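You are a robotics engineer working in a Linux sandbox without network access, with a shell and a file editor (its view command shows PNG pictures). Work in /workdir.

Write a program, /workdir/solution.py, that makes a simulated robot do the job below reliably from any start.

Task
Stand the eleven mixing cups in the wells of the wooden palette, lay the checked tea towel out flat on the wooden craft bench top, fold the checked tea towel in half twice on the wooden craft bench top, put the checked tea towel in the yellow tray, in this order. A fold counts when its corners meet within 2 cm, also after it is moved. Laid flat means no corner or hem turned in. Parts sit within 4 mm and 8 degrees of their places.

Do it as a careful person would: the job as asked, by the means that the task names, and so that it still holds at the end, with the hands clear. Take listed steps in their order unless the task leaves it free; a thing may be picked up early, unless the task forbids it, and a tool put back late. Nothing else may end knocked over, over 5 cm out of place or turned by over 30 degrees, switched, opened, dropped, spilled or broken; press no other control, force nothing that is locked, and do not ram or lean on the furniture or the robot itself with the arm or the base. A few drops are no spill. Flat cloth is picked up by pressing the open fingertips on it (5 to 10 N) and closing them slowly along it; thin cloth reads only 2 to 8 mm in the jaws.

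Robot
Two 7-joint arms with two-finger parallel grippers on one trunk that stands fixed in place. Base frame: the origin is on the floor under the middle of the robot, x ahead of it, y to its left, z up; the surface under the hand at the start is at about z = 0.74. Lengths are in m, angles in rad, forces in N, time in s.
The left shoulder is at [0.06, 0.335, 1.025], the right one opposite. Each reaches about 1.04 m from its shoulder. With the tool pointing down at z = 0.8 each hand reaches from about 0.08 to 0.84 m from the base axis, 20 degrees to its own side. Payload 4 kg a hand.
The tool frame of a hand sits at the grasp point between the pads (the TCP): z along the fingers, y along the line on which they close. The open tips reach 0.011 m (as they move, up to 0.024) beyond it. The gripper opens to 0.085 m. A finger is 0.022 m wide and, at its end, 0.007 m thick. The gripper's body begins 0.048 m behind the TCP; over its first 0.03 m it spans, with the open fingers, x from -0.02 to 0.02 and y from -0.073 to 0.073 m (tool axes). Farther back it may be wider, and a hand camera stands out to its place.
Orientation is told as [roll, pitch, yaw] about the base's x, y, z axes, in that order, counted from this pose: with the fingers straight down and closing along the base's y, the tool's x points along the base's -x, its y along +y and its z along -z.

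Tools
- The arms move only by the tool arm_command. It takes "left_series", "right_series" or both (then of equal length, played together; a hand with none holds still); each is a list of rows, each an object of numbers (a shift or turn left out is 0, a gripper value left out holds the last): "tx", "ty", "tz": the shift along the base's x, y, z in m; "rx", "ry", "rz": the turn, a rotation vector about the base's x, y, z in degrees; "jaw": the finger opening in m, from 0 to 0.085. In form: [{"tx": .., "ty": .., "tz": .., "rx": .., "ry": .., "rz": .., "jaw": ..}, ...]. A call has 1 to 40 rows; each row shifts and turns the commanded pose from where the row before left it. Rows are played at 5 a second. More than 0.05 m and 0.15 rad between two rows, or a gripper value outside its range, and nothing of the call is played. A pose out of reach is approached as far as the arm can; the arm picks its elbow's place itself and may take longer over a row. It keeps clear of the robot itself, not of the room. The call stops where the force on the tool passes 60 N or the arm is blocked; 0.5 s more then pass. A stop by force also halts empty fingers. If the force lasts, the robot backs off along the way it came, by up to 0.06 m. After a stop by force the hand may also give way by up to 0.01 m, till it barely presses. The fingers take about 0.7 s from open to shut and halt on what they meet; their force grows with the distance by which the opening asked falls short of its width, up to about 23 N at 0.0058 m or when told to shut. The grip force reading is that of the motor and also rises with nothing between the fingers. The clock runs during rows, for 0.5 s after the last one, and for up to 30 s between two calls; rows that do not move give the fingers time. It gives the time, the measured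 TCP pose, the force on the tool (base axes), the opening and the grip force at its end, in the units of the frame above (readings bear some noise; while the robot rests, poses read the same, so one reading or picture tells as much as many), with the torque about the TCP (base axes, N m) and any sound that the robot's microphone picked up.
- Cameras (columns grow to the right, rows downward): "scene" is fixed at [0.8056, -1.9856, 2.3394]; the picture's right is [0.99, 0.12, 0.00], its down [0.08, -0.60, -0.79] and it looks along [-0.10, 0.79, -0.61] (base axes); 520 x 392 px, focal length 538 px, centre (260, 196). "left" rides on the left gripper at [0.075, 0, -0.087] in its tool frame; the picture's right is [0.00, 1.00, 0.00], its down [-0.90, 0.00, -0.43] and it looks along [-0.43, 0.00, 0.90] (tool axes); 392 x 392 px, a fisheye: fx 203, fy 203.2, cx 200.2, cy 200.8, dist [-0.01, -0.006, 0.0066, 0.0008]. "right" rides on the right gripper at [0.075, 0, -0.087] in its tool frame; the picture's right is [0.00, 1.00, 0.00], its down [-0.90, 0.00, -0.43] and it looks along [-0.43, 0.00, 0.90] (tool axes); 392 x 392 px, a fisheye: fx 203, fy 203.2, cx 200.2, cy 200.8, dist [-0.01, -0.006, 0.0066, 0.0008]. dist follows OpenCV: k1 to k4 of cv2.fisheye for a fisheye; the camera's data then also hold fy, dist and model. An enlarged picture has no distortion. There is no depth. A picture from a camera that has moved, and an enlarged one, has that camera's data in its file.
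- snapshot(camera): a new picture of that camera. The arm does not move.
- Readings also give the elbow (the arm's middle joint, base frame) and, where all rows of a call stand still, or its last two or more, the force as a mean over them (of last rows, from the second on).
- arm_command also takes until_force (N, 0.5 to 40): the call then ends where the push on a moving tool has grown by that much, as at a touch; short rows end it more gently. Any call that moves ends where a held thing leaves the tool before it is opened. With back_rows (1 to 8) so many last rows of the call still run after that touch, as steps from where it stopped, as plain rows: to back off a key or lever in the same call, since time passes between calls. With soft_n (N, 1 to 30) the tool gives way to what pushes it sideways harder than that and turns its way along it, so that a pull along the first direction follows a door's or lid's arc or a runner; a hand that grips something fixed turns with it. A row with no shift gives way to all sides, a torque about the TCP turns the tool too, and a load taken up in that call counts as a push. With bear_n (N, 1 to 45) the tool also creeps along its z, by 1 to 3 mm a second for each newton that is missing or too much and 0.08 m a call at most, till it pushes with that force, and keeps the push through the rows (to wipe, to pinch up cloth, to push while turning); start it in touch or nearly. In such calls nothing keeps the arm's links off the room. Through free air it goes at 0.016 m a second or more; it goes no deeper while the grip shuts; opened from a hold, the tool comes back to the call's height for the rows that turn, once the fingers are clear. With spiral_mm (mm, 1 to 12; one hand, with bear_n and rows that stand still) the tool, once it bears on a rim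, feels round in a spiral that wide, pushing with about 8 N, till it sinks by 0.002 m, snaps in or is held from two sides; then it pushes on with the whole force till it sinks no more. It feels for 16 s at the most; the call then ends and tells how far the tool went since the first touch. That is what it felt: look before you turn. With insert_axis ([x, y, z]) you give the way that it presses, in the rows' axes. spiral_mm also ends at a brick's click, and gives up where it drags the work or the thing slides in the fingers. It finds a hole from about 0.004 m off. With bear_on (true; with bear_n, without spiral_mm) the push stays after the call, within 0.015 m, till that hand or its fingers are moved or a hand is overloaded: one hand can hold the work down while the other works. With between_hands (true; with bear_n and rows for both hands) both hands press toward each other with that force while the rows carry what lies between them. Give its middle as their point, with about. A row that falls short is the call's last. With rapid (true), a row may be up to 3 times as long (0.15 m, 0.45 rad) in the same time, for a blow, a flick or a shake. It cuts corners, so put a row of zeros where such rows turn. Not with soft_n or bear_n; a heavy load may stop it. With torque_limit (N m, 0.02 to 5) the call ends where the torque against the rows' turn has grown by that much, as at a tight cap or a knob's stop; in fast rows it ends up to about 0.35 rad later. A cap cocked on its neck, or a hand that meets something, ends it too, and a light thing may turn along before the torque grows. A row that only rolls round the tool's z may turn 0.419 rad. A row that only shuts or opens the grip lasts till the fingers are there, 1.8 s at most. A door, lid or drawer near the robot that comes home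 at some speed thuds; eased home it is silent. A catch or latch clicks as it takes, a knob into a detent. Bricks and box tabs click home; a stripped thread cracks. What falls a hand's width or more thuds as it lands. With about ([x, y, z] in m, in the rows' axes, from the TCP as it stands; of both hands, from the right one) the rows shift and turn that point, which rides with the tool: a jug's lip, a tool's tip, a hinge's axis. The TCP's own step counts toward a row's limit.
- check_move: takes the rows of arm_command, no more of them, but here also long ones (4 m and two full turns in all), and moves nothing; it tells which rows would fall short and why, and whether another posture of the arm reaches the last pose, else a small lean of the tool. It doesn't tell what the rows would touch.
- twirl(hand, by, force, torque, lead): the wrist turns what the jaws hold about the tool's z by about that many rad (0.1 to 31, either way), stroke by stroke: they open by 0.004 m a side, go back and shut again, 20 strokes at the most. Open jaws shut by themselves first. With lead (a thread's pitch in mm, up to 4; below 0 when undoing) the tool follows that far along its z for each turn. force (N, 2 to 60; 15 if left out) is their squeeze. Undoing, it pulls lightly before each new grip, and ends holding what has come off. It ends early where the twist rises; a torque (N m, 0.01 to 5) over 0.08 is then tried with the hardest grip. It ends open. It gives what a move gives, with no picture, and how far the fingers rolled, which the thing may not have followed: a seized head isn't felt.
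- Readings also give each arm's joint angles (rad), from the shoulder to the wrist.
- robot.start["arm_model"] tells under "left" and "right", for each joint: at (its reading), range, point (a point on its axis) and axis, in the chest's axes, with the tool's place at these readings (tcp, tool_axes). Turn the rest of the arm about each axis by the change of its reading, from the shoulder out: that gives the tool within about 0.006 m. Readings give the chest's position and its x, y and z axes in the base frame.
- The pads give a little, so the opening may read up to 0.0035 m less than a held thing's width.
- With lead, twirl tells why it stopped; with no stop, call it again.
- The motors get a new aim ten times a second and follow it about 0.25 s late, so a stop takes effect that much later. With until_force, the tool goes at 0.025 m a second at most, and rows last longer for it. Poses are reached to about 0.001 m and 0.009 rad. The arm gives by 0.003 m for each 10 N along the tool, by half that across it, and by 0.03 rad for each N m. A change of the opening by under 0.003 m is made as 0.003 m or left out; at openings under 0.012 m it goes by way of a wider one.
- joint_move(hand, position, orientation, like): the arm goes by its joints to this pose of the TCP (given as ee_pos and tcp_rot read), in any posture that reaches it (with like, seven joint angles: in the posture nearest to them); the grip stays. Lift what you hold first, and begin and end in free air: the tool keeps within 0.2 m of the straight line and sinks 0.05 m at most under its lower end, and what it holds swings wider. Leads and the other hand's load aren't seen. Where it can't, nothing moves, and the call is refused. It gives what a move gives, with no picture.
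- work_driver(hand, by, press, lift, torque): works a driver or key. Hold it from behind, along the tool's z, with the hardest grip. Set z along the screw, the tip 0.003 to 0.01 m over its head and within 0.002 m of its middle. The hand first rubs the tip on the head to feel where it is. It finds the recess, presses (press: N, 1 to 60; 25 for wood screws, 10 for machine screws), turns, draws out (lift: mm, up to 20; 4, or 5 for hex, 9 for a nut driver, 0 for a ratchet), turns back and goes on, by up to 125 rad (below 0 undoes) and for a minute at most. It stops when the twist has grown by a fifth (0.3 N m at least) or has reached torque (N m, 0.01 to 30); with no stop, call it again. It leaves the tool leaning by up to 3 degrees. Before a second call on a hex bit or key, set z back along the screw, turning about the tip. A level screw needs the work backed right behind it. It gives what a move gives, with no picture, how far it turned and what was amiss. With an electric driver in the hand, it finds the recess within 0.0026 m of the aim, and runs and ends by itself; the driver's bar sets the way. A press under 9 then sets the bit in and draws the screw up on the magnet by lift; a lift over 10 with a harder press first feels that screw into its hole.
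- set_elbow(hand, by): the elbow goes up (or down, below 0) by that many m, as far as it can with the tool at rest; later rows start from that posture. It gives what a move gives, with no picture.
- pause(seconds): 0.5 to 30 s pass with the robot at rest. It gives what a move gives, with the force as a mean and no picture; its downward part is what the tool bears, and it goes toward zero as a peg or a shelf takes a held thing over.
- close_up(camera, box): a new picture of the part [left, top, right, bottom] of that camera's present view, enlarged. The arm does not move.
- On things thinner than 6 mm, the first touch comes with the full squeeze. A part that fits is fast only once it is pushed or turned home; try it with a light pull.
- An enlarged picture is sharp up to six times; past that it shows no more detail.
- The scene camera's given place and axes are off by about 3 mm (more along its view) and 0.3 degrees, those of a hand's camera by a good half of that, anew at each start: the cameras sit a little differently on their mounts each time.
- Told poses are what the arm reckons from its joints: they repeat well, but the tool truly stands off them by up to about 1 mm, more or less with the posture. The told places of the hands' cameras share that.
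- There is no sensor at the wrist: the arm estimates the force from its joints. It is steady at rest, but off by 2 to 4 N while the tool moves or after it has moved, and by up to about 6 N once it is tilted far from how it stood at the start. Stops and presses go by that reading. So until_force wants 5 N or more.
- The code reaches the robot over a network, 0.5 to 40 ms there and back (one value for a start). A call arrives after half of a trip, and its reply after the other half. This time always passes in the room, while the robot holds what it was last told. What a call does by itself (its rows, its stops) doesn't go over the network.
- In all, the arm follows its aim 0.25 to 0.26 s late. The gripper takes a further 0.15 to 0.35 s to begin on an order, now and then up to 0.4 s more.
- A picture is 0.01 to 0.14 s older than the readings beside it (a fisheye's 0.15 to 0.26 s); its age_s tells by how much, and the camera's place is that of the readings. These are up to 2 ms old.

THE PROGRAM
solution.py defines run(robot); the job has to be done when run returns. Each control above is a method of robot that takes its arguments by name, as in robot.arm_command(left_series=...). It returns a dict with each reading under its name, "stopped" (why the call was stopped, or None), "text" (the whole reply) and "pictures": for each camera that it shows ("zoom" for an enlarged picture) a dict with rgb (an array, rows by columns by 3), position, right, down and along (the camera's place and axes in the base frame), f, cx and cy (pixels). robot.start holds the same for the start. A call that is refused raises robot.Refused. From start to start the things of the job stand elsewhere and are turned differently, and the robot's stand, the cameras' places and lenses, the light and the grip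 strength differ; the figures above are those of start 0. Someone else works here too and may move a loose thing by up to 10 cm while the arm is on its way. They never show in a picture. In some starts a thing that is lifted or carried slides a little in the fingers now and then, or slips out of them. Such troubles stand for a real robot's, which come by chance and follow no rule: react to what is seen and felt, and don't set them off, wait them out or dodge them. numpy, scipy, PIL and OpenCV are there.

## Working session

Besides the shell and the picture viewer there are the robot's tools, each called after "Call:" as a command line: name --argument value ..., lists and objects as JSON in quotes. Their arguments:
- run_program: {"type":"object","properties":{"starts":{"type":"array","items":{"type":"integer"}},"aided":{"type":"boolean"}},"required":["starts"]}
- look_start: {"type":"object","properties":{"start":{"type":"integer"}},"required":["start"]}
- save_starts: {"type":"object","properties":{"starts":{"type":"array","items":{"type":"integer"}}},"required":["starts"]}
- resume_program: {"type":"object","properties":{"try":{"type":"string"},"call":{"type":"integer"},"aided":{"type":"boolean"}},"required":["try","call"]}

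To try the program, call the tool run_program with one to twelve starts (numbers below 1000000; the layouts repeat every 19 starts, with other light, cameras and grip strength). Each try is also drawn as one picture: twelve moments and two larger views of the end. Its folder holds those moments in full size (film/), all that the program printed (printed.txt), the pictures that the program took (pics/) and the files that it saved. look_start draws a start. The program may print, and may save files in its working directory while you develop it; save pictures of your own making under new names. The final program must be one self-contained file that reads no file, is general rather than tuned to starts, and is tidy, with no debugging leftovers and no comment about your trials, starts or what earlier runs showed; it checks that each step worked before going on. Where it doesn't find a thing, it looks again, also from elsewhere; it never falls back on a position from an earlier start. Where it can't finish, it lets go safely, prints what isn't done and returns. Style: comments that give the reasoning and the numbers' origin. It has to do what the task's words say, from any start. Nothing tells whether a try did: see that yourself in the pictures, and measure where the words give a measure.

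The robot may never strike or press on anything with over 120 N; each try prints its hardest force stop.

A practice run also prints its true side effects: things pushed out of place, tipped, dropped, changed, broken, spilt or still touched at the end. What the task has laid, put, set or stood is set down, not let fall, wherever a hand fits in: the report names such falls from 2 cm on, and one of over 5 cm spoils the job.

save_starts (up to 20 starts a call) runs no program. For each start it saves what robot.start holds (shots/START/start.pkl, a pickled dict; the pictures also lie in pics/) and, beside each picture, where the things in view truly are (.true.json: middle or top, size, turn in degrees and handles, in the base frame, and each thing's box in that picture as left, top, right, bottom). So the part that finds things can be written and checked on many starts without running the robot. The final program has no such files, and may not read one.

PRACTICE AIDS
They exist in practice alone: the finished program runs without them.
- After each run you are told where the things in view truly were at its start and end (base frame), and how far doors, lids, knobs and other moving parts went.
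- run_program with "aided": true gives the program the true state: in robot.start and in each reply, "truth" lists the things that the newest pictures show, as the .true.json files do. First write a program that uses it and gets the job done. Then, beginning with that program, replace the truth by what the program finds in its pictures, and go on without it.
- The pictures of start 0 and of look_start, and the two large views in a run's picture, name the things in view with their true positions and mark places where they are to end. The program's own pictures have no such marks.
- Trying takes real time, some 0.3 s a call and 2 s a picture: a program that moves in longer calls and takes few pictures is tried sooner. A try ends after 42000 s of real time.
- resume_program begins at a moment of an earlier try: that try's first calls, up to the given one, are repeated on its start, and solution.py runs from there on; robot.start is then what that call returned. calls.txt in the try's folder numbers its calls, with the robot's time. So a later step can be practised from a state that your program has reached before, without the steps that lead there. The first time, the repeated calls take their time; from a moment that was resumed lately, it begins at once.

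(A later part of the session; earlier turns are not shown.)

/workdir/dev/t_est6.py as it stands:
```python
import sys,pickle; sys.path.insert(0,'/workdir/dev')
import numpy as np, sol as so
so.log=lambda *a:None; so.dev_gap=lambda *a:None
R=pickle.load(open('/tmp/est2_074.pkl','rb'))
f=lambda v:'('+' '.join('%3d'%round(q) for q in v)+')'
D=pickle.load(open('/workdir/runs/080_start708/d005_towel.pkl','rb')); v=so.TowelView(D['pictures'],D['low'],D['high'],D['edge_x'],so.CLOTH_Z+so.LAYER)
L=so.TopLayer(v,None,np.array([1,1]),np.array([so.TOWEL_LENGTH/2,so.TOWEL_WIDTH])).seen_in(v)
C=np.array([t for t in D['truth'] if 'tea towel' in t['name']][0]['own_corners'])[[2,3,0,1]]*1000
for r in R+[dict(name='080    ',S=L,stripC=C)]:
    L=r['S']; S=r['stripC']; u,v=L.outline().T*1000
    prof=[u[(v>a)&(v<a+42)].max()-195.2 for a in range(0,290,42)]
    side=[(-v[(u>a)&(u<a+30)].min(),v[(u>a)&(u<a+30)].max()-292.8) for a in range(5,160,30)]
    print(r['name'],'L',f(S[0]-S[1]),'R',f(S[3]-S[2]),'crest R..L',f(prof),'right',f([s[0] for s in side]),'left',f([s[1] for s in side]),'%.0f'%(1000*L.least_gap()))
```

```bash
cd /workdir && python3 dev/t_est6.py 2>&1 | cut -c1-190 | tail -30
```

```text
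703@348 L ( -2   1  -1) R ( -8  -8  -2) crest R..L (  2   2   1   1   2   2   3) right (  3   3   2   1   1   4) left (  0   1   1   0   0   1) 13
703@801 L ( -4 -15  -2) R ( -5 -23  -7) crest R..L ( -2  -3  -3  -1   1   2   5) right ( 21  19  16  13  10   7) left (  2   1   3   1   1   5) 28
703@857 L ( -5  -4  -4) R (  0 -15 -12) crest R..L (  0   0   0   1   2   2   2) right (  9   8   7   6   4   5) left (  1   1   0   0   0   4) 18
704@516 L (-10  -1 -11) R ( -8  -2  -2) crest R..L (  1   3   3   3   2   2   3) right (  2   2   1   0   0   3) left ( -3  -3  -3  -3  -1   2) 15
704@694 L ( -6  10   3) R ( -6  -2  -1) crest R..L (  1   2   1   1   1   2   1) right ( -1   1   0   1   2   4) left (  2   3   2   2   2   5) 8
704@1087 L (  6 -24  -5) R (-27 -27  -7) crest R..L ( 10   7   5   4   2   0  -2) right ( 22  23  20  15  10   8) left ( -4  -5  -2   2   3   3) 21
704@1222 L (-10 -32  -7) R (-12 -18  -7) crest R..L (  3   2   2   1   1   0  -3) right ( 12  11   8   5   4   4) left ( -2  -1   0   0   2   4) 27
705@455 L ( -5   9   0) R ( -2   4  -2) crest R..L (  2   2   3   3   3   2   3) right (  2   2   0   0   0   2) left (  5   5   3   4   2   4) 8
706@644 L ( -7  16   1) R (-34  42   0) crest R..L (  2   1   1   2   2   3   2) right ( -2  -3   0   0   1   4) left ( 13  11   8   7   6   6) 13
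706@1015 L ( -4  12  -1) R (-20  19  -8) crest R..L (  1   1   2   1   3   4   2) right ( -1  -2  -1  -1   1   3) left (  6   5   5   3   3   3) 6
707@425 L ( -6   2 -11) R ( -5   3  -3) crest R..L (  2   4   2   1   4   3   3) right (  2   1   1   0  -2   2) left (  2   2   2   2   1   4) 8
708@363 L (-10   2  -4) R (-16  -5 -13) crest R..L (  4   4   3   3   2   2   2) right (  1   0   0   1   1   3) left ( -3  -3  -2  -1   0   3) 14
708@548 L ( -8  17   5) R (-18  30   0) crest R..L (  3   2   2   0  -1   0  -1) right (  1   0   0  -1   0   0) left ( 22  21  17  15  12   9) 17
708@747 L ( -1  16   5) R (-24  19   0) crest R..L (  1   2   2   3   3   3   2) right ( -6  -4  -4  -3  -2   1) left (  5   4   3   3   2   2) 11
709@403 L ( -9   8   1) R ( -7   6  -2) crest R..L (  3   3   3   3   3   3   2) right ( -1   0   0   1   2   4) left (  9   8   8   6   4   3) 9
710@491 L (-11   3  -1) R (-12   2  -1) crest R..L (  3   1   2   2   3   3   2) right ( -3  -2  -1   0   2   3) left (  3   3   3   3   2   5) 6
710@623 L ( -2  -2  -9) R (-20  -9   2) crest R..L (  5   5   3   2   2   0  -1) right (  8   9   8   6   5   3) left ( -3  -1   0   0   2   6) 20
710@810 L (-17  28  -4) R ( -3  19   0) crest R..L ( -2   0   2   3   4   4   5) right (  1  -1  -2  -2   1   1) left ( 22  22  16  12   8   5) 8
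710@869 L ( -6  15  -3) R ( -4  11  -1) crest R..L (  1   1   2   2   2   2   2) right ( -1   0   1   0   1   5) left ( 10   9   5   5   3   1) 10
711@369 L (-10   2  -2) R ( -7   5  -2) crest R..L (  2   2   2   4   3   2   2) right ( -1   0   0   1   0   1) left (  1   1   1   0   1   2) 8
711@854 L ( -6  -3  -1) R ( -9 -11 -12) crest R..L (  2   3   3   4   3   2   2) right (  7   7   5   5   5   3) left (  1   0   0   0   0   3) 14
712@419 L (-14  13 -13) R ( -5  10  -1) crest R..L (  2   1   2   2   2   2   2) right ( -1  -2  -1  -1  -1   2) left (  9   8   6   6   5   5) 10
712@627 L ( -9   8 -15) R ( -7  -2   0) crest R..L (  2   3   3   3   2   2   2) right ( -1   0   0   1   0   5) left (  4   4   2   2   2   5) 7
712@1031 L (-15 -16 -14) R ( -2  -3   0) crest R..L (  2   3   2   2   2   2   1) right (  4   4   2   1   0   4) left (  0  -1  -1   0   2   6) 15
713@395 L (-12  13   5) R ( -6  11   0) crest R..L (  3   1   1   3   3   3   2) right ( -3  -2  -2  -1   1   1) left ( 13  13  10   8   7   6) 17
713@676 L (-10  11  -2) R ( -6   9  -1) crest R..L (  3   2   2   3   4   3   2) right (  0   0   0   0   3   4) left (  9   9   7   5   4   4) 9
713@1099 L (-10   3  -3) R ( -6   5   0) crest R..L (  3   2   1   3   3   3   1) right ( -3  -2  -3  -2   0   2) left (  3   4   2   1   2   5) 6
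714@411 L ( -4   2  -1) R ( -1   0 -13) crest R..L (  3   3   2   3   2   2   3) right (  1   1   0   0  -1   2) left (  0   0   1   0   1   3) 11
080     L (-13   0 -12) R (-47 -11   0) crest R..L ( 13  10  11  11   9   7   4) right ( -1   9   7   2  -2   4) left ( -2  -3  -1  -2  -1   0) 23
```

Call:
run_program --starts '[715,716,717,718,719,720,721,722,723,724,725,726]' --aided true

```text
start 715: the program ran to its end; ended at 1433 s after 1020 calls; force stops 0; side effects: none; picture: runs/081_start715/film.png
truly, at the start (base frame, m): mixing cup middle [0.349, -0.29, 0.764], turned -65.0 degrees; mixing cup middle [0.35, -0.347, 0.764], turned -13.0 degrees; mixing cup middle [0.32, -0.41, 0.758], turned -118.0 degrees; mixing cup middle [0.363, -0.491, 0.764], turned -48.0 degrees; mixing cup middle [0.424, -0.314, 0.764], turned -90.0 degrees; mixing cup middle [0.424, -0.38, 0.764], turned -90.0 degrees; mixing cup middle [0.424, -0.446, 0.764], turned -90.0 degrees; mixing cup middle [0.523, -0.212, 0.756], turned 7.0 degrees; mixing cup middle [0.48, -0.347, 0.764], turned -90.0 degrees; mixing cup middle [0.48, -0.413, 0.764], turned -90.0 degrees; mixing cup middle [0.48, -0.479, 0.764], turned -90.0 degrees; checked tea towel middle [0.582, -0.093, 0.757], its own corners [[0.558, -0.131, 0.741], [0.527, 0.016, 0.747], [0.579, 0.001, 0.753], [0.689, -0.182, 0.741]], 28% lying open; wooden craft bench top top [0.695, -0.055, 0.74], turned -90.0 degrees; towel tray top [0.529, 0.285, 0.744], turned -61.0 degrees; cup board middle [0.51, -0.38, 0.748], turned -90.0 degrees; wooden palette middle [0.6, -0.38, 0.758], turned -90.0 degrees
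truly, at the end (base frame, m): mixing cup middle [0.551, -0.405, 0.769], turned -66.0 degrees; mixing cup middle [0.552, -0.458, 0.769], turned 16.0 degrees; mixing cup middle [0.553, -0.302, 0.769], turned 149.0 degrees; mixing cup middle [0.601, -0.328, 0.769], turned -48.0 degrees; mixing cup middle [0.6, -0.38, 0.769], turned -89.0 degrees; mixing cup middle [0.601, -0.433, 0.769], turned -90.0 degrees; mixing cup middle [0.649, -0.303, 0.769], turned -90.0 degrees; mixing cup middle [0.552, -0.354, 0.769], turned -109.0 degrees; mixing cup middle [0.649, -0.406, 0.769], turned -90.0 degrees; mixing cup middle [0.649, -0.458, 0.769], turned -90.0 degrees; mixing cup middle [0.649, -0.355, 0.769], turned -90.0 degrees; checked tea towel middle [0.53, 0.286, 0.748], its own corners [[0.637, 0.281, 0.767], [0.639, 0.27, 0.748], [0.654, 0.277, 0.746], [0.648, 0.28, 0.745]], 27% lying open; towel tray top [0.53, 0.288, 0.744], turned -61.0 degrees; cup board middle [0.51, -0.38, 0.748], turned -90.0 degrees; wooden palette middle [0.6, -0.38, 0.758], turned -90.0 degrees; yellow tray middle [0.53, 0.288, 0.752], turned -61.0 degrees
Trying again, because the corners of the first fold do not meet.
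Trying again, because stopped in row 2 (right hand): the held thing left the tool; the commanded pose is now the measured one.
Trying again, because stopped in row 11 (left hand): the held thing left the tool; the commanded pose is now the measured one.
Done: stand the cups in the wells.
Done: lay the towel out flat.
Done: fold the towel twice.
Done: put the towel in the tray.

start 716: the program ran to its end; ended at 2076 s after 1474 calls; force stops 0; side effects: none; picture: runs/081_start716/film.png
truly, at the start (base frame, m): mixing cup middle [0.249, -0.314, 0.764], turned -139.0 degrees; mixing cup middle [0.268, -0.397, 0.764], turned -90.0 degrees; mixing cup middle [0.268, -0.463, 0.764], turned -90.0 degrees; mixing cup middle [0.268, -0.529, 0.764], turned -90.0 degrees; mixing cup middle [0.323, -0.343, 0.764], turned 157.0 degrees; mixing cup middle [0.324, -0.43, 0.764], turned -90.0 degrees; mixing cup middle [0.324, -0.496, 0.764], turned -90.0 degrees; mixing cup middle [0.432, -0.26, 0.756], turned -3.0 degrees; mixing cup middle [0.38, -0.397, 0.764], turned -90.0 degrees; mixing cup middle [0.379, -0.476, 0.764], turned 79.0 degrees; mixing cup middle [0.38, -0.529, 0.764], turned -90.0 degrees; checked tea towel middle [0.49, -0.087, 0.756], its own corners [[0.463, -0.129, 0.741], [0.426, -0.006, 0.741], [0.456, 0.018, 0.75], [0.61, -0.179, 0.741]], 30% lying open; wooden craft bench top top [0.595, -0.105, 0.74], turned -90.0 degrees; towel tray top [0.453, 0.175, 0.744], turned -99.0 degrees; wooden palette middle [0.5, -0.43, 0.758], turned -90.0 degrees; yellow tray middle [0.453, 0.175, 0.752], turned -99.0 degrees
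truly, at the end (base frame, m): mixing cup middle [0.452, -0.456, 0.769], turned -141.0 degrees; mixing cup middle [0.453, -0.508, 0.769], turned -90.0 degrees; mixing cup middle [0.501, -0.378, 0.769], turned -90.0 degrees; mixing cup middle [0.5, -0.431, 0.769], turned -90.0 degrees; mixing cup middle [0.5, -0.482, 0.769], turned 157.0 degrees; mixing cup middle [0.549, -0.404, 0.769], turned -90.0 degrees; mixing cup middle [0.549, -0.352, 0.769], turned -91.0 degrees; mixing cup middle [0.453, -0.403, 0.769], turned 179.0 degrees; mixing cup middle [0.453, -0.351, 0.769], turned -68.0 degrees; mixing cup middle [0.549, -0.456, 0.769], turned 78.0 degrees; mixing cup middle [0.547, -0.508, 0.769], turned -45.0 degrees; checked tea towel middle [0.6, -0.058, 0.753], its own corners [[0.494, 0.057, 0.745], [0.698, -0.128, 0.743], [0.605, -0.061, 0.756], [0.469, 0.061, 0.758]], 31% lying open; wooden craft bench top top [0.595, -0.105, 0.74], turned -90.0 degrees; towel tray top [0.453, 0.176, 0.744], turned -99.0 degrees; cup board middle [0.41, -0.43, 0.748], turned -90.0 degrees; wooden palette middle [0.5, -0.43, 0.758], turned -90.0 degrees
lder); short by 0.008 m and 0.035 rad).
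Trying again, because right hand out of reach, approached as far as the arm can: row 1 (row 1: joint 1 at its end (1 is at the shoulder); short by 0.009 m and 0.035 rad).
Trying again, because the towel does not lie flat.
Trying again, because right hand out of reach, approached as far as the arm can: row 11 (row 11: joint 1 at its end (1 is at the shoulder); short by 0.011 m and 0.0 rad).
Trying again, because right hand out of reach, approached as far as the arm can: row 1 (row 1: joint 1 at its end (1 is at the shoulder); short by 0.011 m and 0.017 rad).
Trying again, because right hand out of reach, approached as far as the arm can: row 1 (row 1: joint 1 at its end (1 is at the shoulder); short by 0.01 m and 0.017 rad).
Trying again, because right hand out of reach, approached as far as the arm can: row 1 (row 1: joint 1 at its end (1 is at the shoulder); short by 0.01 m and 0.017 rad).
Trying again, because right hand out of reach, approached as far as the arm can: row 1 (row 1: joint 1 at its end (1 is at the shoulder); short by 0.01 m and 0.017 rad).
Trying again, because right hand out of reach, approached as far as the arm can: row 1 (row 1: joint 1 at its end (1 is at the shoulder); short by 0.009 m and 0.017 rad).
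Trying again, because right hand out of reach, approached as far as the arm can: row 1 (row 1: joint 1 at its end (1 is at the shoulder); short by 0.009 m and 0.017 rad).
Trying again, because right hand out of reach, approached as far as the arm can: row 1 (row 1: joint 1 at its end (1 is at the shoulder); short by 0.009 m and 0.017 rad).
Trying again, because right hand out of reach, approached as far as the arm can: row 1 (row 1: joint 1 at its end (1 is at the shoulder); short by 0.008 m and 0.017 rad).
Trying again, because right hand out of reach, approached as far as the arm can: row 1 (row 1: joint 1 at its end (1 is at the shoulder); short by 0.009 m and 0.035 rad).
Trying again, because right hand out of reach, approached as far as the arm can: row 1 (row 1: joint 1 at its end (1 is at the shoulder); short by 0.008 m and 0.035 rad).
Trying again, because right hand out of reach, approached as far as the arm can: row 1 (row 1: joint 1 at its end (1 is at the shoulder); short by 0.009 m and 0.035 rad).
Trying again, because the towel does not lie flat.
Done: stand the cups in the wells.
NOT done: lay the towel out flat.
NOT done: fold the towel twice.
NOT done: put the towel in the tray.

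start 717: the program ran to its end; ended at 2020 s after 1558 calls; force stops 0; side effects: towel tray was pushed out of place; picture: runs/081_start717/film.png
truly, at the start (base frame, m): mixing cup middle [0.308, -0.263, 0.756], turned 8.0 degrees; mixing cup middle [0.318, -0.397, 0.764], turned -90.0 degrees; mixing cup middle [0.318, -0.463, 0.764], turned -90.0 degrees; mixing cup middle [0.318, -0.529, 0.764], turned -90.0 degrees; mixing cup middle [0.375, -0.3, 0.764], turned 99.0 degrees; mixing cup middle [0.374, -0.43, 0.764], turned -90.0 degrees; mixing cup middle [0.374, -0.496, 0.764], turned -90.0 degrees; mixing cup middle [0.43, -0.331, 0.764], turned -90.0 degrees; mixing cup middle [0.43, -0.397, 0.764], turned -90.0 degrees; mixing cup middle [0.43, -0.463, 0.764], turned -90.0 degrees; mixing cup middle [0.43, -0.529, 0.764], turned -90.0 degrees; checked tea towel middle [0.496, -0.103, 0.756], its own corners [[0.459, -0.142, 0.741], [0.435, -0.01, 0.741], [0.521, -0.013, 0.751], [0.575, -0.209, 0.741]], 27% lying open; wooden craft bench top top [0.645, -0.105, 0.74], turned -90.0 degrees; towel tray top [0.401, 0.229, 0.744], turned -88.0 degrees; cup board middle [0.46, -0.43, 0.748], turned -90.0 degrees; wooden palette middle [0.55, -0.43, 0.758], turned -90.0 degrees
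truly, at the end (base frame, m): mixing cup middle [0.502, -0.404, 0.769], turned -152.0 degrees; mixing cup middle [0.502, -0.455, 0.769], turned -90.0 degrees; mixing cup middle [0.502, -0.507, 0.769], turned -90.0 degrees; mixing cup middle [0.55, -0.378, 0.769], turned -90.0 degrees; mixing cup middle [0.55, -0.481, 0.769], turned 99.0 degrees; mixing cup middle [0.551, -0.43, 0.769], turned -90.0 degrees; mixing cup middle [0.503, -0.353, 0.769], turned -78.0 degrees; mixing cup middle [0.598, -0.507, 0.769], turned -90.0 degrees; mixing cup middle [0.599, -0.403, 0.769], turned -90.0 degrees; mixing cup middle [0.599, -0.456, 0.769], turned -90.0 degrees; mixing cup middle [0.599, -0.351, 0.769], turned -90.0 degrees; checked tea towel middle [0.538, -0.011, 0.742], its own corners [[0.673, 0.192, 0.742], [0.687, -0.203, 0.741], [0.397, -0.211, 0.747], [0.411, 0.159, 0.753]], 99% lying open; wooden craft bench top top [0.645, -0.105, 0.74], turned -90.0 degrees; towel tray top [0.401, 0.376, 0.744], turned -90.0 degrees; yellow tray middle [0.401, 0.376, 0.752], turned -90.0 degrees
Trying again, because the corners of the folded towel do not meet.

start 718: the program ran to its end; ended at 1898 s after 1257 calls; force stops 0; side effects: towel tray was pushed out of place; picture: runs/081_start718/film.png
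truly, at the start (base frame, m): mixing cup middle [0.586, -0.313, 0.756], turned 180.0 degrees; mixing cup middle [0.418, -0.447, 0.764], turned -90.0 degrees; mixing cup middle [0.418, -0.513, 0.764], turned -90.0 degrees; mixing cup middle [0.418, -0.579, 0.764], turned -90.0 degrees; mixing cup middle [0.494, -0.37, 0.764], turned -14.0 degrees; mixing cup middle [0.474, -0.48, 0.764], turned -90.0 degrees; mixing cup middle [0.474, -0.546, 0.764], turned -90.0 degrees; mixing cup middle [0.472, -0.61, 0.764], turned -158.0 degrees; mixing cup middle [0.53, -0.447, 0.764], turned -90.0 degrees; mixing cup middle [0.53, -0.513, 0.764], turned -90.0 degrees; mixing cup middle [0.53, -0.579, 0.764], turned -90.0 degrees; checked tea towel middle [0.652, -0.144, 0.758], its own corners [[0.628, -0.175, 0.741], [0.595, -0.044, 0.741], [0.657, -0.084, 0.742], [0.755, -0.223, 0.741]], 31% lying open; wooden craft bench top top [0.745, -0.155, 0.74], turned -90.0 degrees; towel tray top [0.582, 0.157, 0.744], turned -86.0 degrees; yellow tray middle [0.582, 0.157, 0.752], turned -86.0 degrees; cup board middle [0.56, -0.48, 0.748], turned -90.0 degrees
truly, at the end (base frame, m): mixing cup middle [0.603, -0.402, 0.769], turned -72.0 degrees; mixing cup middle [0.602, -0.558, 0.769], turned -90.0 degrees; mixing cup middle [0.603, -0.506, 0.769], turned -90.0 degrees; mixing cup middle [0.602, -0.454, 0.769], turned -90.0 degrees; mixing cup middle [0.698, -0.402, 0.769], turned -13.0 degrees; mixing cup middle [0.651, -0.532, 0.769], turned -90.0 degrees; mixing cup middle [0.651, -0.48, 0.769], turned -90.0 degrees; mixing cup middle [0.651, -0.429, 0.769], turned -158.0 degrees; mixing cup middle [0.699, -0.558, 0.769], turned -90.0 degrees; mixing cup middle [0.698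, -0.507, 0.769], turned -90.0 degrees; mixing cup middle [0.699, -0.454, 0.769], turned -90.0 degrees; checked tea towel middle [0.461, -0.033, 0.744], its own corners [[0.367, 0.182, 0.743], [0.363, -0.163, 0.75], [0.545, -0.249, 0.741], [0.607, 0.121, 0.759]], 78% lying open; wooden craft bench top top [0.745, -0.155, 0.74], turned -90.0 degrees; towel tray top [0.584, 0.375, 0.744], turned -90.0 degrees; yellow tray middle [0.584, 0.375, 0.752], turned -90.0 degrees
Trying again, because the right hand holds no cloth.
Trying again, because the corners of the folded towel do not meet.
Trying again, because the corners of the folded towel do not meet.
Trying again, because stopped in row 7 (left hand): the held thing left the tool; the commanded pose is now the measured one.
Trying again, because the corners of the folded towel do not meet.
Trying again, because the left hand holds no cloth.

start 719: the program ran to its end; ended at 1814 s after 1326 calls; force stops 0; side effects: none; picture: runs/081_start719/film.png
truly, at the start (base frame, m): mixing cup middle [0.206, -0.328, 0.756], turned -88.0 degrees; mixing cup middle [0.268, -0.397, 0.764], turned -90.0 degrees; mixing cup middle [0.247, -0.505, 0.764], turned -130.0 degrees; mixing cup middle [0.384, -0.521, 0.764], turned 14.0 degrees; mixing cup middle [0.316, -0.333, 0.764], turned 92.0 degrees; mixing cup middle [0.324, -0.43, 0.764], turned -90.0 degrees; mixing cup middle [0.324, -0.496, 0.764], turned -90.0 degrees; mixing cup middle [0.38, -0.331, 0.764], turned -90.0 degrees; mixing cup middle [0.38, -0.397, 0.764], turned -90.0 degrees; mixing cup middle [0.38, -0.463, 0.764], turned -90.0 degrees; mixing cup middle [0.322, -0.547, 0.764], turned 3.0 degrees; checked tea towel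 middle [0.484, -0.094, 0.758], its own corners [[0.461, -0.132, 0.741], [0.429, 0.01, 0.741], [0.45, 0.005, 0.747], [0.591, -0.184, 0.741]], 31% lying open; wooden craft bench top top [0.595, -0.105, 0.74], turned -90.0 degrees; towel tray top [0.371, 0.213, 0.744], turned -83.0 degrees; wooden palette middle [0.5, -0.43, 0.758], turned -90.0 degrees; cup board middle [0.41, -0.43, 0.748], turned -90.0 degrees
truly, at the end (base frame, m): mixing cup middle [0.452, -0.404, 0.769], turned 35.0 degrees; mixing cup middle [0.453, -0.507, 0.769], turned -90.0 degrees; mixing cup middle [0.453, -0.455, 0.769], turned -130.0 degrees; mixing cup middle [0.549, -0.507, 0.769], turned 15.0 degrees; mixing cup middle [0.501, -0.377, 0.769], turned 92.0 degrees; mixing cup middle [0.5, -0.482, 0.769], turned -90.0 degrees; mixing cup middle [0.549, -0.351, 0.769], turned -45.0 degrees; mixing cup middle [0.452, -0.352, 0.769], turned -101.0 degrees; mixing cup middle [0.547, -0.404, 0.769], turned -90.0 degrees; mixing cup middle [0.548, -0.456, 0.769], turned -90.0 degrees; mixing cup middle [0.501, -0.429, 0.769], turned 3.0 degrees; checked tea towel middle [0.374, 0.221, 0.749], its own corners [[0.474, 0.164, 0.746], [0.468, 0.153, 0.749], [0.478, 0.168, 0.757], [0.478, 0.165, 0.753]], 26% lying open; wooden craft bench top top [0.595, -0.105, 0.74], turned -90.0 degrees; towel tray top [0.372, 0.215, 0.744], turned -84.0 degrees; yellow tray middle [0.372, 0.215, 0.752], turned -84.0 degrees; cup board middle [0.41, -0.43, 0.748], turned -90.0 degrees
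Trying again, because the right hand holds no cloth.
Done: stand the cups in the wells.
Done: lay the towel out flat.
Done: fold the towel twice.
Done: put the towel in the tray.
Trying again, because the left hand holds no cloth.

start 720: the program ran to its end; ended at 1927 s after 1306 calls; force stops 0; side effects: towel tray was pushed out of place; picture: runs/081_start720/film.png
truly, at the start (base frame, m): mixing cup middle [0.305, -0.213, 0.756], turned -174.0 degrees; mixing cup middle [0.366, -0.448, 0.764], turned 179.0 degrees; mixing cup middle [0.318, -0.413, 0.764], turned -90.0 degrees; mixing cup middle [0.306, -0.469, 0.764], turned 138.0 degrees; mixing cup middle [0.374, -0.314, 0.764], turned -90.0 degrees; mixing cup middle [0.374, -0.38, 0.764], turned -90.0 degrees; mixing cup middle [0.377, -0.498, 0.764], turned 10.0 degrees; mixing cup middle [0.435, -0.251, 0.764], turned 22.0 degrees; mixing cup middle [0.43, -0.347, 0.764], turned -90.0 degrees; mixing cup middle [0.43, -0.413, 0.764], turned -90.0 degrees; mixing cup middle [0.43, -0.479, 0.764], turned -90.0 degrees; checked tea towel middle [0.531, -0.104, 0.755], its own corners [[0.502, -0.133, 0.741], [0.483, 0.001, 0.744], [0.55, -0.014, 0.741], [0.609, -0.189, 0.741]], 35% lying open; wooden craft bench top top [0.645, -0.055, 0.74], turned -90.0 degrees; towel tray top [0.481, 0.239, 0.744], turned -60.0 degrees; yellow tray middle [0.481, 0.239, 0.752], turned -60.0 degrees; cup board middle [0.46, -0.38, 0.748], turned -90.0 degrees
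truly, at the end (base frame, m): mixing cup middle [0.503, -0.304, 0.769], turned 0.0 degrees; mixing cup middle [0.502, -0.46, 0.769], turned 180.0 degrees; mixing cup middle [0.503, -0.408, 0.769], turned -74.0 degrees; mixing cup middle [0.502, -0.356, 0.769], turned 139.0 degrees; mixing cup middle [0.549, -0.329, 0.769], turned -90.0 degrees; mixing cup middle [0.551, -0.381, 0.769], turned -90.0 degrees; mixing cup middle [0.55, -0.433, 0.769], turned 38.0 degrees; mixing cup middle [0.599, -0.459, 0.769], turned 23.0 degrees; mixing cup middle [0.598, -0.407, 0.769], turned -90.0 degrees; mixing cup middle [0.598, -0.302, 0.769], turned -90.0 degrees; mixing cup middle [0.598, -0.354, 0.769], turned -90.0 degrees; checked tea towel middle [0.669, 0.027, 0.747], its own corners [[0.697, 0.275, 0.742], [0.533, -0.012, 0.754], [0.703, -0.211, 0.755], [0.565, 0.059, 0.744]], 41% lying open; wooden craft bench top top [0.645, -0.055, 0.74], turned -90.0 degrees; towel tray top [0.48, 0.376, 0.744], turned -90.0 degrees; yellow tray middle [0.48, 0.376, 0.752], turned -90.0 degrees
Done: stand the cups in the wells.
Done: lay the towel out flat.
Done: fold the towel twice.
Done: put the towel in the tray.
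Trying again, because the corners of the folded towel do not meet.
Trying again, because the left hand holds no cloth.
Trying again, because the right hand holds no cloth.
Trying again, because stopped in row 14 (right hand): the held thing left the tool; the commanded pose is now the measured one.
Trying again, because the corners of the folded towel do not meet.

start 721: the program ran to its end; ended at 1782 s after 1169 calls; force stops 0; side effects: towel tray was pushed out of place; picture: runs/081_start721/film.png
truly, at the start (base frame, m): mixing cup middle [0.318, -0.281, 0.764], turned -90.0 degrees; mixing cup middle [0.318, -0.347, 0.764], turned -90.0 degrees; mixing cup middle [0.293, -0.404, 0.764], turned 103.0 degrees; mixing cup middle [0.256, -0.49, 0.756], turned 91.0 degrees; mixing cup middle [0.374, -0.314, 0.764], turned -90.0 degrees; mixing cup middle [0.374, -0.38, 0.764], turned -90.0 degrees; mixing cup middle [0.37, -0.488, 0.764], turned -123.0 degrees; mixing cup middle [0.43, -0.281, 0.764], turned -90.0 degrees; mixing cup middle [0.43, -0.347, 0.764], turned -90.0 degrees; mixing cup middle [0.43, -0.413, 0.764], turned -90.0 degrees; mixing cup middle [0.43, -0.479, 0.764], turned -90.0 degrees; checked tea towel middle [0.485, -0.006, 0.756], its own corners [[0.465, -0.048, 0.741], [0.43, 0.086, 0.741], [0.453, 0.09, 0.757], [0.607, -0.096, 0.741]], 28% lying open; wooden craft bench top top [0.645, -0.055, 0.74], turned -90.0 degrees; towel tray top [0.488, 0.254, 0.744], turned -74.0 degrees; yellow tray middle [0.488, 0.254, 0.752], turned -74.0 degrees; cup board middle [0.46, -0.38, 0.748], turned -90.0 degrees
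truly, at the end (base frame, m): mixing cup middle [0.503, -0.459, 0.769], turned -90.0 degrees; mixing cup middle [0.502, -0.406, 0.769], turned -90.0 degrees; mixing cup middle [0.502, -0.354, 0.769], turned 104.0 degrees; mixing cup middle [0.501, -0.303, 0.769], turned -107.0 degrees; mixing cup middle [0.55, -0.432, 0.769], turned -90.0 degrees; mixing cup middle [0.551, -0.38, 0.769], turned -90.0 degrees; mixing cup middle [0.549, -0.328, 0.769], turned -123.0 degrees; mixing cup middle [0.598, -0.354, 0.769], turned -90.0 degrees; mixing cup middle [0.599, -0.407, 0.769], turned -90.0 degrees; mixing cup middle [0.598, -0.459, 0.769], turned -90.0 degrees; mixing cup middle [0.598, -0.302, 0.769], turned -90.0 degrees; checked tea towel middle [0.669, 0.008, 0.749], its own corners [[0.576, -0.115, 0.758], [0.708, 0.202, 0.759], [0.702, 0.181, 0.748], [0.665, -0.171, 0.741]], 33% lying open; wooden craft bench top top [0.645, -0.055, 0.74], turned -90.0 degrees; towel tray top [0.488, 0.381, 0.744], turned -90.0 degrees; yellow tray middle [0.488, 0.381, 0.752], turned -90.0 degrees; wooden palette middle [0.55, -0.38, 0.758], turned -90.0 degrees
Trying again, because the corners of the folded towel do not meet.
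Trying again, because stopped in row 13 (right hand): the held thing left the tool; the commanded pose is now the measured one.
Trying again, because the corners of the folded towel do not meet.
Trying again, because the left hand holds no cloth.

start 722: the program ran to its end; ended at 2403 s after 1919 calls; force stops 0; side effects: towel tray was pushed out of place; picture: runs/081_start722/film.png
truly, at the start (base frame, m): mixing cup middle [0.408, -0.211, 0.764], turned -147.0 degrees; mixing cup middle [0.354, -0.296, 0.756], turned 93.0 degrees; mixing cup middle [0.403, -0.363, 0.764], turned 1.0 degrees; mixing cup middle [0.418, -0.429, 0.764], turned -90.0 degrees; mixing cup middle [0.587, -0.161, 0.756], turned -178.0 degrees; mixing cup middle [0.474, -0.33, 0.764], turned -90.0 degrees; mixing cup middle [0.478, -0.422, 0.764], turned 21.0 degrees; mixing cup middle [0.483, -0.229, 0.764], turned 86.0 degrees; mixing cup middle [0.53, -0.297, 0.764], turned -90.0 degrees; mixing cup middle [0.53, -0.363, 0.764], turned -90.0 degrees; mixing cup middle [0.53, -0.429, 0.764], turned -90.0 degrees; checked tea towel middle [0.595, -0.036, 0.759], its own corners [[0.561, -0.076, 0.741], [0.527, 0.037, 0.741], [0.594, 0.078, 0.742], [0.683, -0.137, 0.741]], 30% lying open; wooden craft bench top top [0.745, -0.005, 0.74], turned -90.0 degrees; towel tray top [0.608, 0.261, 0.744], turned -85.0 degrees; yellow tray middle [0.608, 0.261, 0.752], turned -85.0 degrees; cup board middle [0.56, -0.33, 0.748], turned -90.0 degrees
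truly, at the end (base frame, m): mixing cup middle [0.602, -0.408, 0.769], turned -147.0 degrees; mixing cup middle [0.603, -0.252, 0.769], turned 179.0 degrees; mixing cup middle [0.603, -0.356, 0.769], turned 1.0 degrees; mixing cup middle [0.651, -0.278, 0.769], turned -90.0 degrees; mixing cup middle [0.602, -0.303, 0.769], turned 35.0 degrees; mixing cup middle [0.65, -0.33, 0.769], turned -91.0 degrees; mixing cup middle [0.65, -0.382, 0.769], turned 21.0 degrees; mixing cup middle [0.698, -0.252, 0.769], turned 86.0 degrees; mixing cup middle [0.698, -0.356, 0.769], turned -90.0 degrees; mixing cup middle [0.698, -0.408, 0.769], turned -90.0 degrees; mixing cup middle [0.698, -0.304, 0.769], turned -90.0 degrees; checked tea towel middle [0.656, 0.082, 0.743], its own corners [[0.792, 0.226, 0.742], [0.486, 0.235, 0.741], [0.463, -0.057, 0.741], [0.787, -0.065, 0.745]], 83% lying open; wooden craft bench top top [0.745, -0.005, 0.74], turned -90.0 degrees; towel tray top [0.607, 0.431, 0.744], turned -90.0 degrees; yellow tray middle [0.607, 0.431, 0.752], turned -90.0 degrees; wooden palette middle [0.65, -0.33, 0.758], turned -90.0 degrees
Trying again, because the right hand holds no cloth.
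Trying again, because the towel is not in sight.
Trying again, because the towel is not in sight.
Trying again, because the towel is not in sight.
Trying again, because the towel is not in sight.
Trying again, because the towel is not in sight.
Trying again, because the towel is not in sight.
Trying again, because the towel is not in sight.
Trying again, because the towel is not in sight.
Trying again, because the towel is not in sight.
Trying again, because the towel is not in sight.
Done: stand the cups in the wells.
Done: lay the towel out flat.
NOT done: fold the towel twice.
NOT done: put the towel in the tray.
Trying again, because the towel is not in sight.
Trying again, because the towel is not in sight.

start 723: the program ran to its end; ended at 2043 s after 1430 calls; force stops 0; side effects: towel tray was pushed out of place; picture: runs/081_start723/film.png
truly, at the start (base frame, m): mixing cup middle [0.463, -0.306, 0.764], turned 117.0 degrees; mixing cup middle [0.418, -0.397, 0.764], turned -90.0 degrees; mixing cup middle [0.418, -0.463, 0.764], turned -90.0 degrees; mixing cup middle [0.416, -0.52, 0.764], turned 84.0 degrees; mixing cup middle [0.608, -0.579, 0.758], turned -169.0 degrees; mixing cup middle [0.474, -0.43, 0.764], turned -90.0 degrees; mixing cup middle [0.474, -0.496, 0.764], turned -90.0 degrees; mixing cup middle [0.355, -0.315, 0.756], turned -91.0 degrees; mixing cup middle [0.53, -0.397, 0.764], turned -90.0 degrees; mixing cup middle [0.53, -0.463, 0.764], turned -90.0 degrees; mixing cup middle [0.53, -0.529, 0.764], turned -90.0 degrees; checked tea towel middle [0.646, -0.134, 0.757], its own corners [[0.622, -0.179, 0.741], [0.564, -0.06, 0.741], [0.603, -0.065, 0.759], [0.772, -0.184, 0.741]], 29% lying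 open; wooden craft bench top top [0.745, -0.105, 0.74], turned -90.0 degrees; towel tray top [0.544, 0.139, 0.744], turned -90.0 degrees; cup board middle [0.56, -0.43, 0.748], turned -90.0 degrees; yellow tray middle [0.544, 0.139, 0.752], turned -90.0 degrees
truly, at the end (base frame, m): mixing cup middle [0.65, -0.429, 0.769], turned 115.0 degrees; mixing cup middle [0.651, -0.378, 0.769], turned -90.0 degrees; mixing cup middle [0.603, -0.508, 0.769], turned -119.0 degrees; mixing cup middle [0.603, -0.457, 0.769], turned 83.0 degrees; mixing cup middle [0.603, -0.405, 0.769], turned -166.0 degrees; mixing cup middle [0.699, -0.352, 0.769], turned -90.0 degrees; mixing cup middle [0.651, -0.483, 0.769], turned -90.0 degrees; mixing cup middle [0.602, -0.352, 0.769], turned 0.0 degrees; mixing cup middle [0.699, -0.404, 0.769], turned -90.0 degrees; mixing cup middle [0.699, -0.509, 0.769], turned -89.0 degrees; mixing cup middle [0.699, -0.456, 0.769], turned -90.0 degrees; checked tea towel middle [0.483, -0.064, 0.741], its own corners [[0.68, -0.202, 0.741], [0.328, -0.185, 0.697], [0.327, 0.079, 0.742], [0.61, -0.006, 0.744]], 73% lying open; wooden craft bench top top [0.745, -0.105, 0.74], turned -90.0 degrees; towel tray top [0.546, 0.376, 0.744], turned -90.0 degrees; yellow tray middle [0.546, 0.376, 0.752], turned -90.0 degrees
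Trying again, because the right hand holds no cloth.
Trying again, because the right hand holds no cloth.
Done: stand the cups in the wells.
Done: lay the towel out flat.
Done: fold the towel twice.
Done: put the towel in the tray.
Trying again, because the left hand holds no cloth.
Trying again, because the corners of the folded towel do not meet.
Trying again, because the left hand holds no cloth.
Trying again, because the corners of the folded towel do not meet.

start 724: the program ran to its end; ended at 1789 s after 1168 calls; force stops 0; side effects: towel tray was pushed out of place; picture: runs/081_start724/film.png
truly, at the start (base frame, m): mixing cup middle [0.368, -0.381, 0.764], turned -90.0 degrees; mixing cup middle [0.368, -0.447, 0.764], turned -90.0 degrees; mixing cup middle [0.336, -0.522, 0.764], turned 130.0 degrees; mixing cup middle [0.368, -0.579, 0.764], turned -90.0 degrees; mixing cup middle [0.424, -0.414, 0.764], turned -90.0 degrees; mixing cup middle [0.424, -0.48, 0.764], turned -90.0 degrees; mixing cup middle [0.424, -0.546, 0.764], turned -90.0 degrees; mixing cup middle [0.427, -0.349, 0.764], turned -12.0 degrees; mixing cup middle [0.48, -0.447, 0.764], turned -90.0 degrees; mixing cup middle [0.48, -0.513, 0.764], turned -90.0 degrees; mixing cup middle [0.474, -0.596, 0.764], turned -4.0 degrees; checked tea towel middle [0.599, -0.192, 0.761], its own corners [[0.572, -0.221, 0.741], [0.534, -0.131, 0.776], [0.591, -0.073, 0.741], [0.679, -0.295, 0.741]], 28% lying open; wooden craft bench top top [0.695, -0.155, 0.74], turned -90.0 degrees; towel tray top [0.519, 0.185, 0.744], turned -82.0 degrees; cup board middle [0.51, -0.48, 0.748], turned -90.0 degrees; yellow tray middle [0.519, 0.185, 0.752], turned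 -82.0 degrees
truly, at the end (base frame, m): mixing cup middle [0.552, -0.559, 0.769], turned -90.0 degrees; mixing cup middle [0.552, -0.507, 0.769], turned -90.0 degrees; mixing cup middle [0.552, -0.403, 0.769], turned 130.0 degrees; mixing cup middle [0.552, -0.455, 0.769], turned -90.0 degrees; mixing cup middle [0.6, -0.533, 0.769], turned -90.0 degrees; mixing cup middle [0.6, -0.481, 0.769], turned -89.0 degrees; mixing cup middle [0.6, -0.429, 0.769], turned -90.0 degrees; mixing cup middle [0.648, -0.403, 0.769], turned -12.0 degrees; mixing cup middle [0.648, -0.559, 0.769], turned -90.0 degrees; mixing cup middle [0.648, -0.507, 0.769], turned -90.0 degrees; mixing cup middle [0.648, -0.455, 0.769], turned -2.0 degrees; checked tea towel middle [0.649, -0.016, 0.745], its own corners [[0.637, -0.247, 0.743], [0.601, 0.067, 0.756], [0.666, 0.216, 0.755], [0.524, -0.105, 0.745]], 54% lying open; wooden craft bench top top [0.695, -0.155, 0.74], turned -90.0 degrees; towel tray top [0.518, 0.377, 0.744], turned -90.0 degrees; yellow tray middle [0.518, 0.377, 0.752], turned -90.0 degrees
Trying again, because stopped in row 18 (left hand): the held thing left the tool; the commanded pose is now the measured one.
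Trying again, because stopped in row 16 (right hand): the held thing left the tool; the commanded pose is now the measured one.
Trying again, because the corners of the folded towel do not meet.
Trying again, because stopped in row 2 (left hand): the held thing left the tool; the commanded pose is now the measured one.
Trying again, because stopped in row 14 (right hand): the held thing left the tool; the commanded pose is now the measured one.

start 725: the program ran to its end; ended at 1979 s after 1361 calls; force stops 0; side effects: towel tray was pushed out of place; picture: runs/081_start725/film.png
truly, at the start (base frame, m): mixing cup middle [0.558, -0.28, 0.758], turned 146.0 degrees; mixing cup middle [0.418, -0.397, 0.764], turned -90.0 degrees; mixing cup middle [0.418, -0.463, 0.764], turned -90.0 degrees; mixing cup middle [0.396, -0.524, 0.764], turned -11.0 degrees; mixing cup middle [0.482, -0.3, 0.764], turned -10.0 degrees; mixing cup middle [0.474, -0.43, 0.764], turned -90.0 degrees; mixing cup middle [0.474, -0.496, 0.764], turned -90.0 degrees; mixing cup middle [0.47, -0.55, 0.764], turned 97.0 degrees; mixing cup middle [0.53, -0.397, 0.764], turned -90.0 degrees; mixing cup middle [0.53, -0.463, 0.764], turned -90.0 degrees; mixing cup middle [0.53, -0.529, 0.764], turned -90.0 degrees; checked tea towel middle [0.65, -0.147, 0.76], its own corners [[0.618, -0.178, 0.741], [0.562, -0.067, 0.756], [0.619, -0.065, 0.742], [0.757, -0.226, 0.741]], 31% lying open; wooden craft bench top top [0.745, -0.105, 0.74], turned -90.0 degrees; towel tray top [0.588, 0.241, 0.744], turned -85.0 degrees; yellow tray middle [0.588, 0.241, 0.752], turned -85.0 degrees; cup board middle [0.56, -0.43, 0.748], turned -90.0 degrees
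truly, at the end (base frame, m): mixing cup middle [0.603, -0.352, 0.769], turned -37.0 degrees; mixing cup middle [0.603, -0.456, 0.769], turned -90.0 degrees; mixing cup middle [0.603, -0.508, 0.769], turned -90.0 degrees; mixing cup middle [0.603, -0.404, 0.769], turned -10.0 degrees; mixing cup middle [0.697, -0.352, 0.769], turned -10.0 degrees; mixing cup middle [0.651, -0.431, 0.769], turned -90.0 degrees; mixing cup middle [0.651, -0.482, 0.769], turned -45.0 degrees; mixing cup middle [0.651, -0.378, 0.769], turned 97.0 degrees; mixing cup middle [0.699, -0.404, 0.769], turned -90.0 degrees; mixing cup middle [0.698, -0.457, 0.769], turned -74.0 degrees; mixing cup middle [0.699, -0.508, 0.769], turned -90.0 degrees; checked tea towel middle [0.66, -0.096, 0.747], its own corners [[0.553, -0.011, 0.745], [0.729, -0.278, 0.752], [0.485, -0.162, 0.741], [0.742, 0.117, 0.741]], 53% lying open; wooden craft bench top top [0.745, -0.105, 0.74], turned -90.0 degrees; towel tray top [0.589, 0.376, 0.744], turned -90.0 degrees; yellow tray middle [0.589, 0.376, 0.752], turned -90.0 degrees; wooden palette middle [0.65, -0.43, 0.758], turned -90.0 degrees
Trying again, because the corners of the folded towel do not meet.
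Trying again, because the corners of the folded towel do not meet.
Trying again, because the corners of the folded towel do not meet.
Trying again, because the corners of the folded towel do not meet.

start 726: the program ran to its end; ended at 1950 s after 1371 calls; force stops 0; side effects: towel tray was pushed out of place; picture: runs/081_start726/film.png
truly, at the start (base frame, m): mixing cup middle [0.355, -0.293, 0.756], turned 95.0 degrees; mixing cup middle [0.45, -0.326, 0.764], turned -92.0 degrees; mixing cup middle [0.407, -0.406, 0.764], turned 35.0 degrees; mixing cup middle [0.393, -0.484, 0.764], turned -5.0 degrees; mixing cup middle [0.472, -0.266, 0.764], turned -44.0 degrees; mixing cup middle [0.478, -0.398, 0.764], turned 11.0 degrees; mixing cup middle [0.471, -0.491, 0.764], turned 134.0 degrees; mixing cup middle [0.53, -0.281, 0.764], turned -90.0 degrees; mixing cup middle [0.53, -0.347, 0.764], turned -90.0 degrees; mixing cup middle [0.53, -0.413, 0.764], turned -90.0 degrees; mixing cup middle [0.53, -0.479, 0.764], turned -90.0 degrees; checked tea towel middle [0.58, -0.104, 0.755], its own corners [[0.546, -0.114, 0.741], [0.549, 0.008, 0.742], [0.574, -0.009, 0.766], [0.675, -0.221, 0.741]], 31% lying open; wooden craft bench top top [0.745, -0.055, 0.74], turned -90.0 degrees; towel tray top [0.562, 0.213, 0.744], turned -103.0 degrees; cup board middle [0.56, -0.38, 0.748], turned -90.0 degrees; wooden palette middle [0.65, -0.38, 0.758], turned -90.0 degrees
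truly, at the end (base frame, m): mixing cup middle [0.602, -0.303, 0.769], turned 180.0 degrees; mixing cup middle [0.603, -0.458, 0.769], turned -92.0 degrees; mixing cup middle [0.602, -0.406, 0.769], turned 36.0 degrees; mixing cup middle [0.602, -0.354, 0.769], turned -4.0 degrees; mixing cup middle [0.651, -0.38, 0.769], turned -43.0 degrees; mixing cup middle [0.651, -0.432, 0.769], turned 7.0 degrees; mixing cup middle [0.65, -0.329, 0.769], turned 139.0 degrees; mixing cup middle [0.698, -0.302, 0.769], turned -90.0 degrees; mixing cup middle [0.698, -0.406, 0.769], turned -90.0 degrees; mixing cup middle [0.699, -0.458, 0.769], turned -81.0 degrees; mixing cup middle [0.698, -0.354, 0.769], turned -90.0 degrees; checked tea towel middle [0.491, 0.025, 0.739], its own corners [[0.336, -0.119, 0.694], [0.666, -0.101, 0.753], [0.679, 0.166, 0.75], [0.33, 0.165, 0.696]], 87% lying open; wooden craft bench top top [0.745, -0.055, 0.74], turned -90.0 degrees; towel tray top [0.566, 0.375, 0.744], turned -90.0 degrees; yellow tray middle [0.566, 0.375, 0.752], turned -90.0 degrees; cup board middle [0.56, -0.38, 0.748], turned -90.0 degrees
Trying again, because stopped in row 2 (right hand): the held thing left the tool; the commanded pose is now the measured one.
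Trying again, because the corners of the folded towel do not meet.
Trying again, because the left hand holds no cloth.
Trying again, because stopped in row 9 (left hand): the held thing left the tool; the commanded pose is now the measured one.
Trying again, because the corners of the folded towel do not meet.
Trying again, because the corners of the folded towel do not meet.
Trying again, because the left hand holds no cloth.
Trying again, because the left hand holds no cloth.
```

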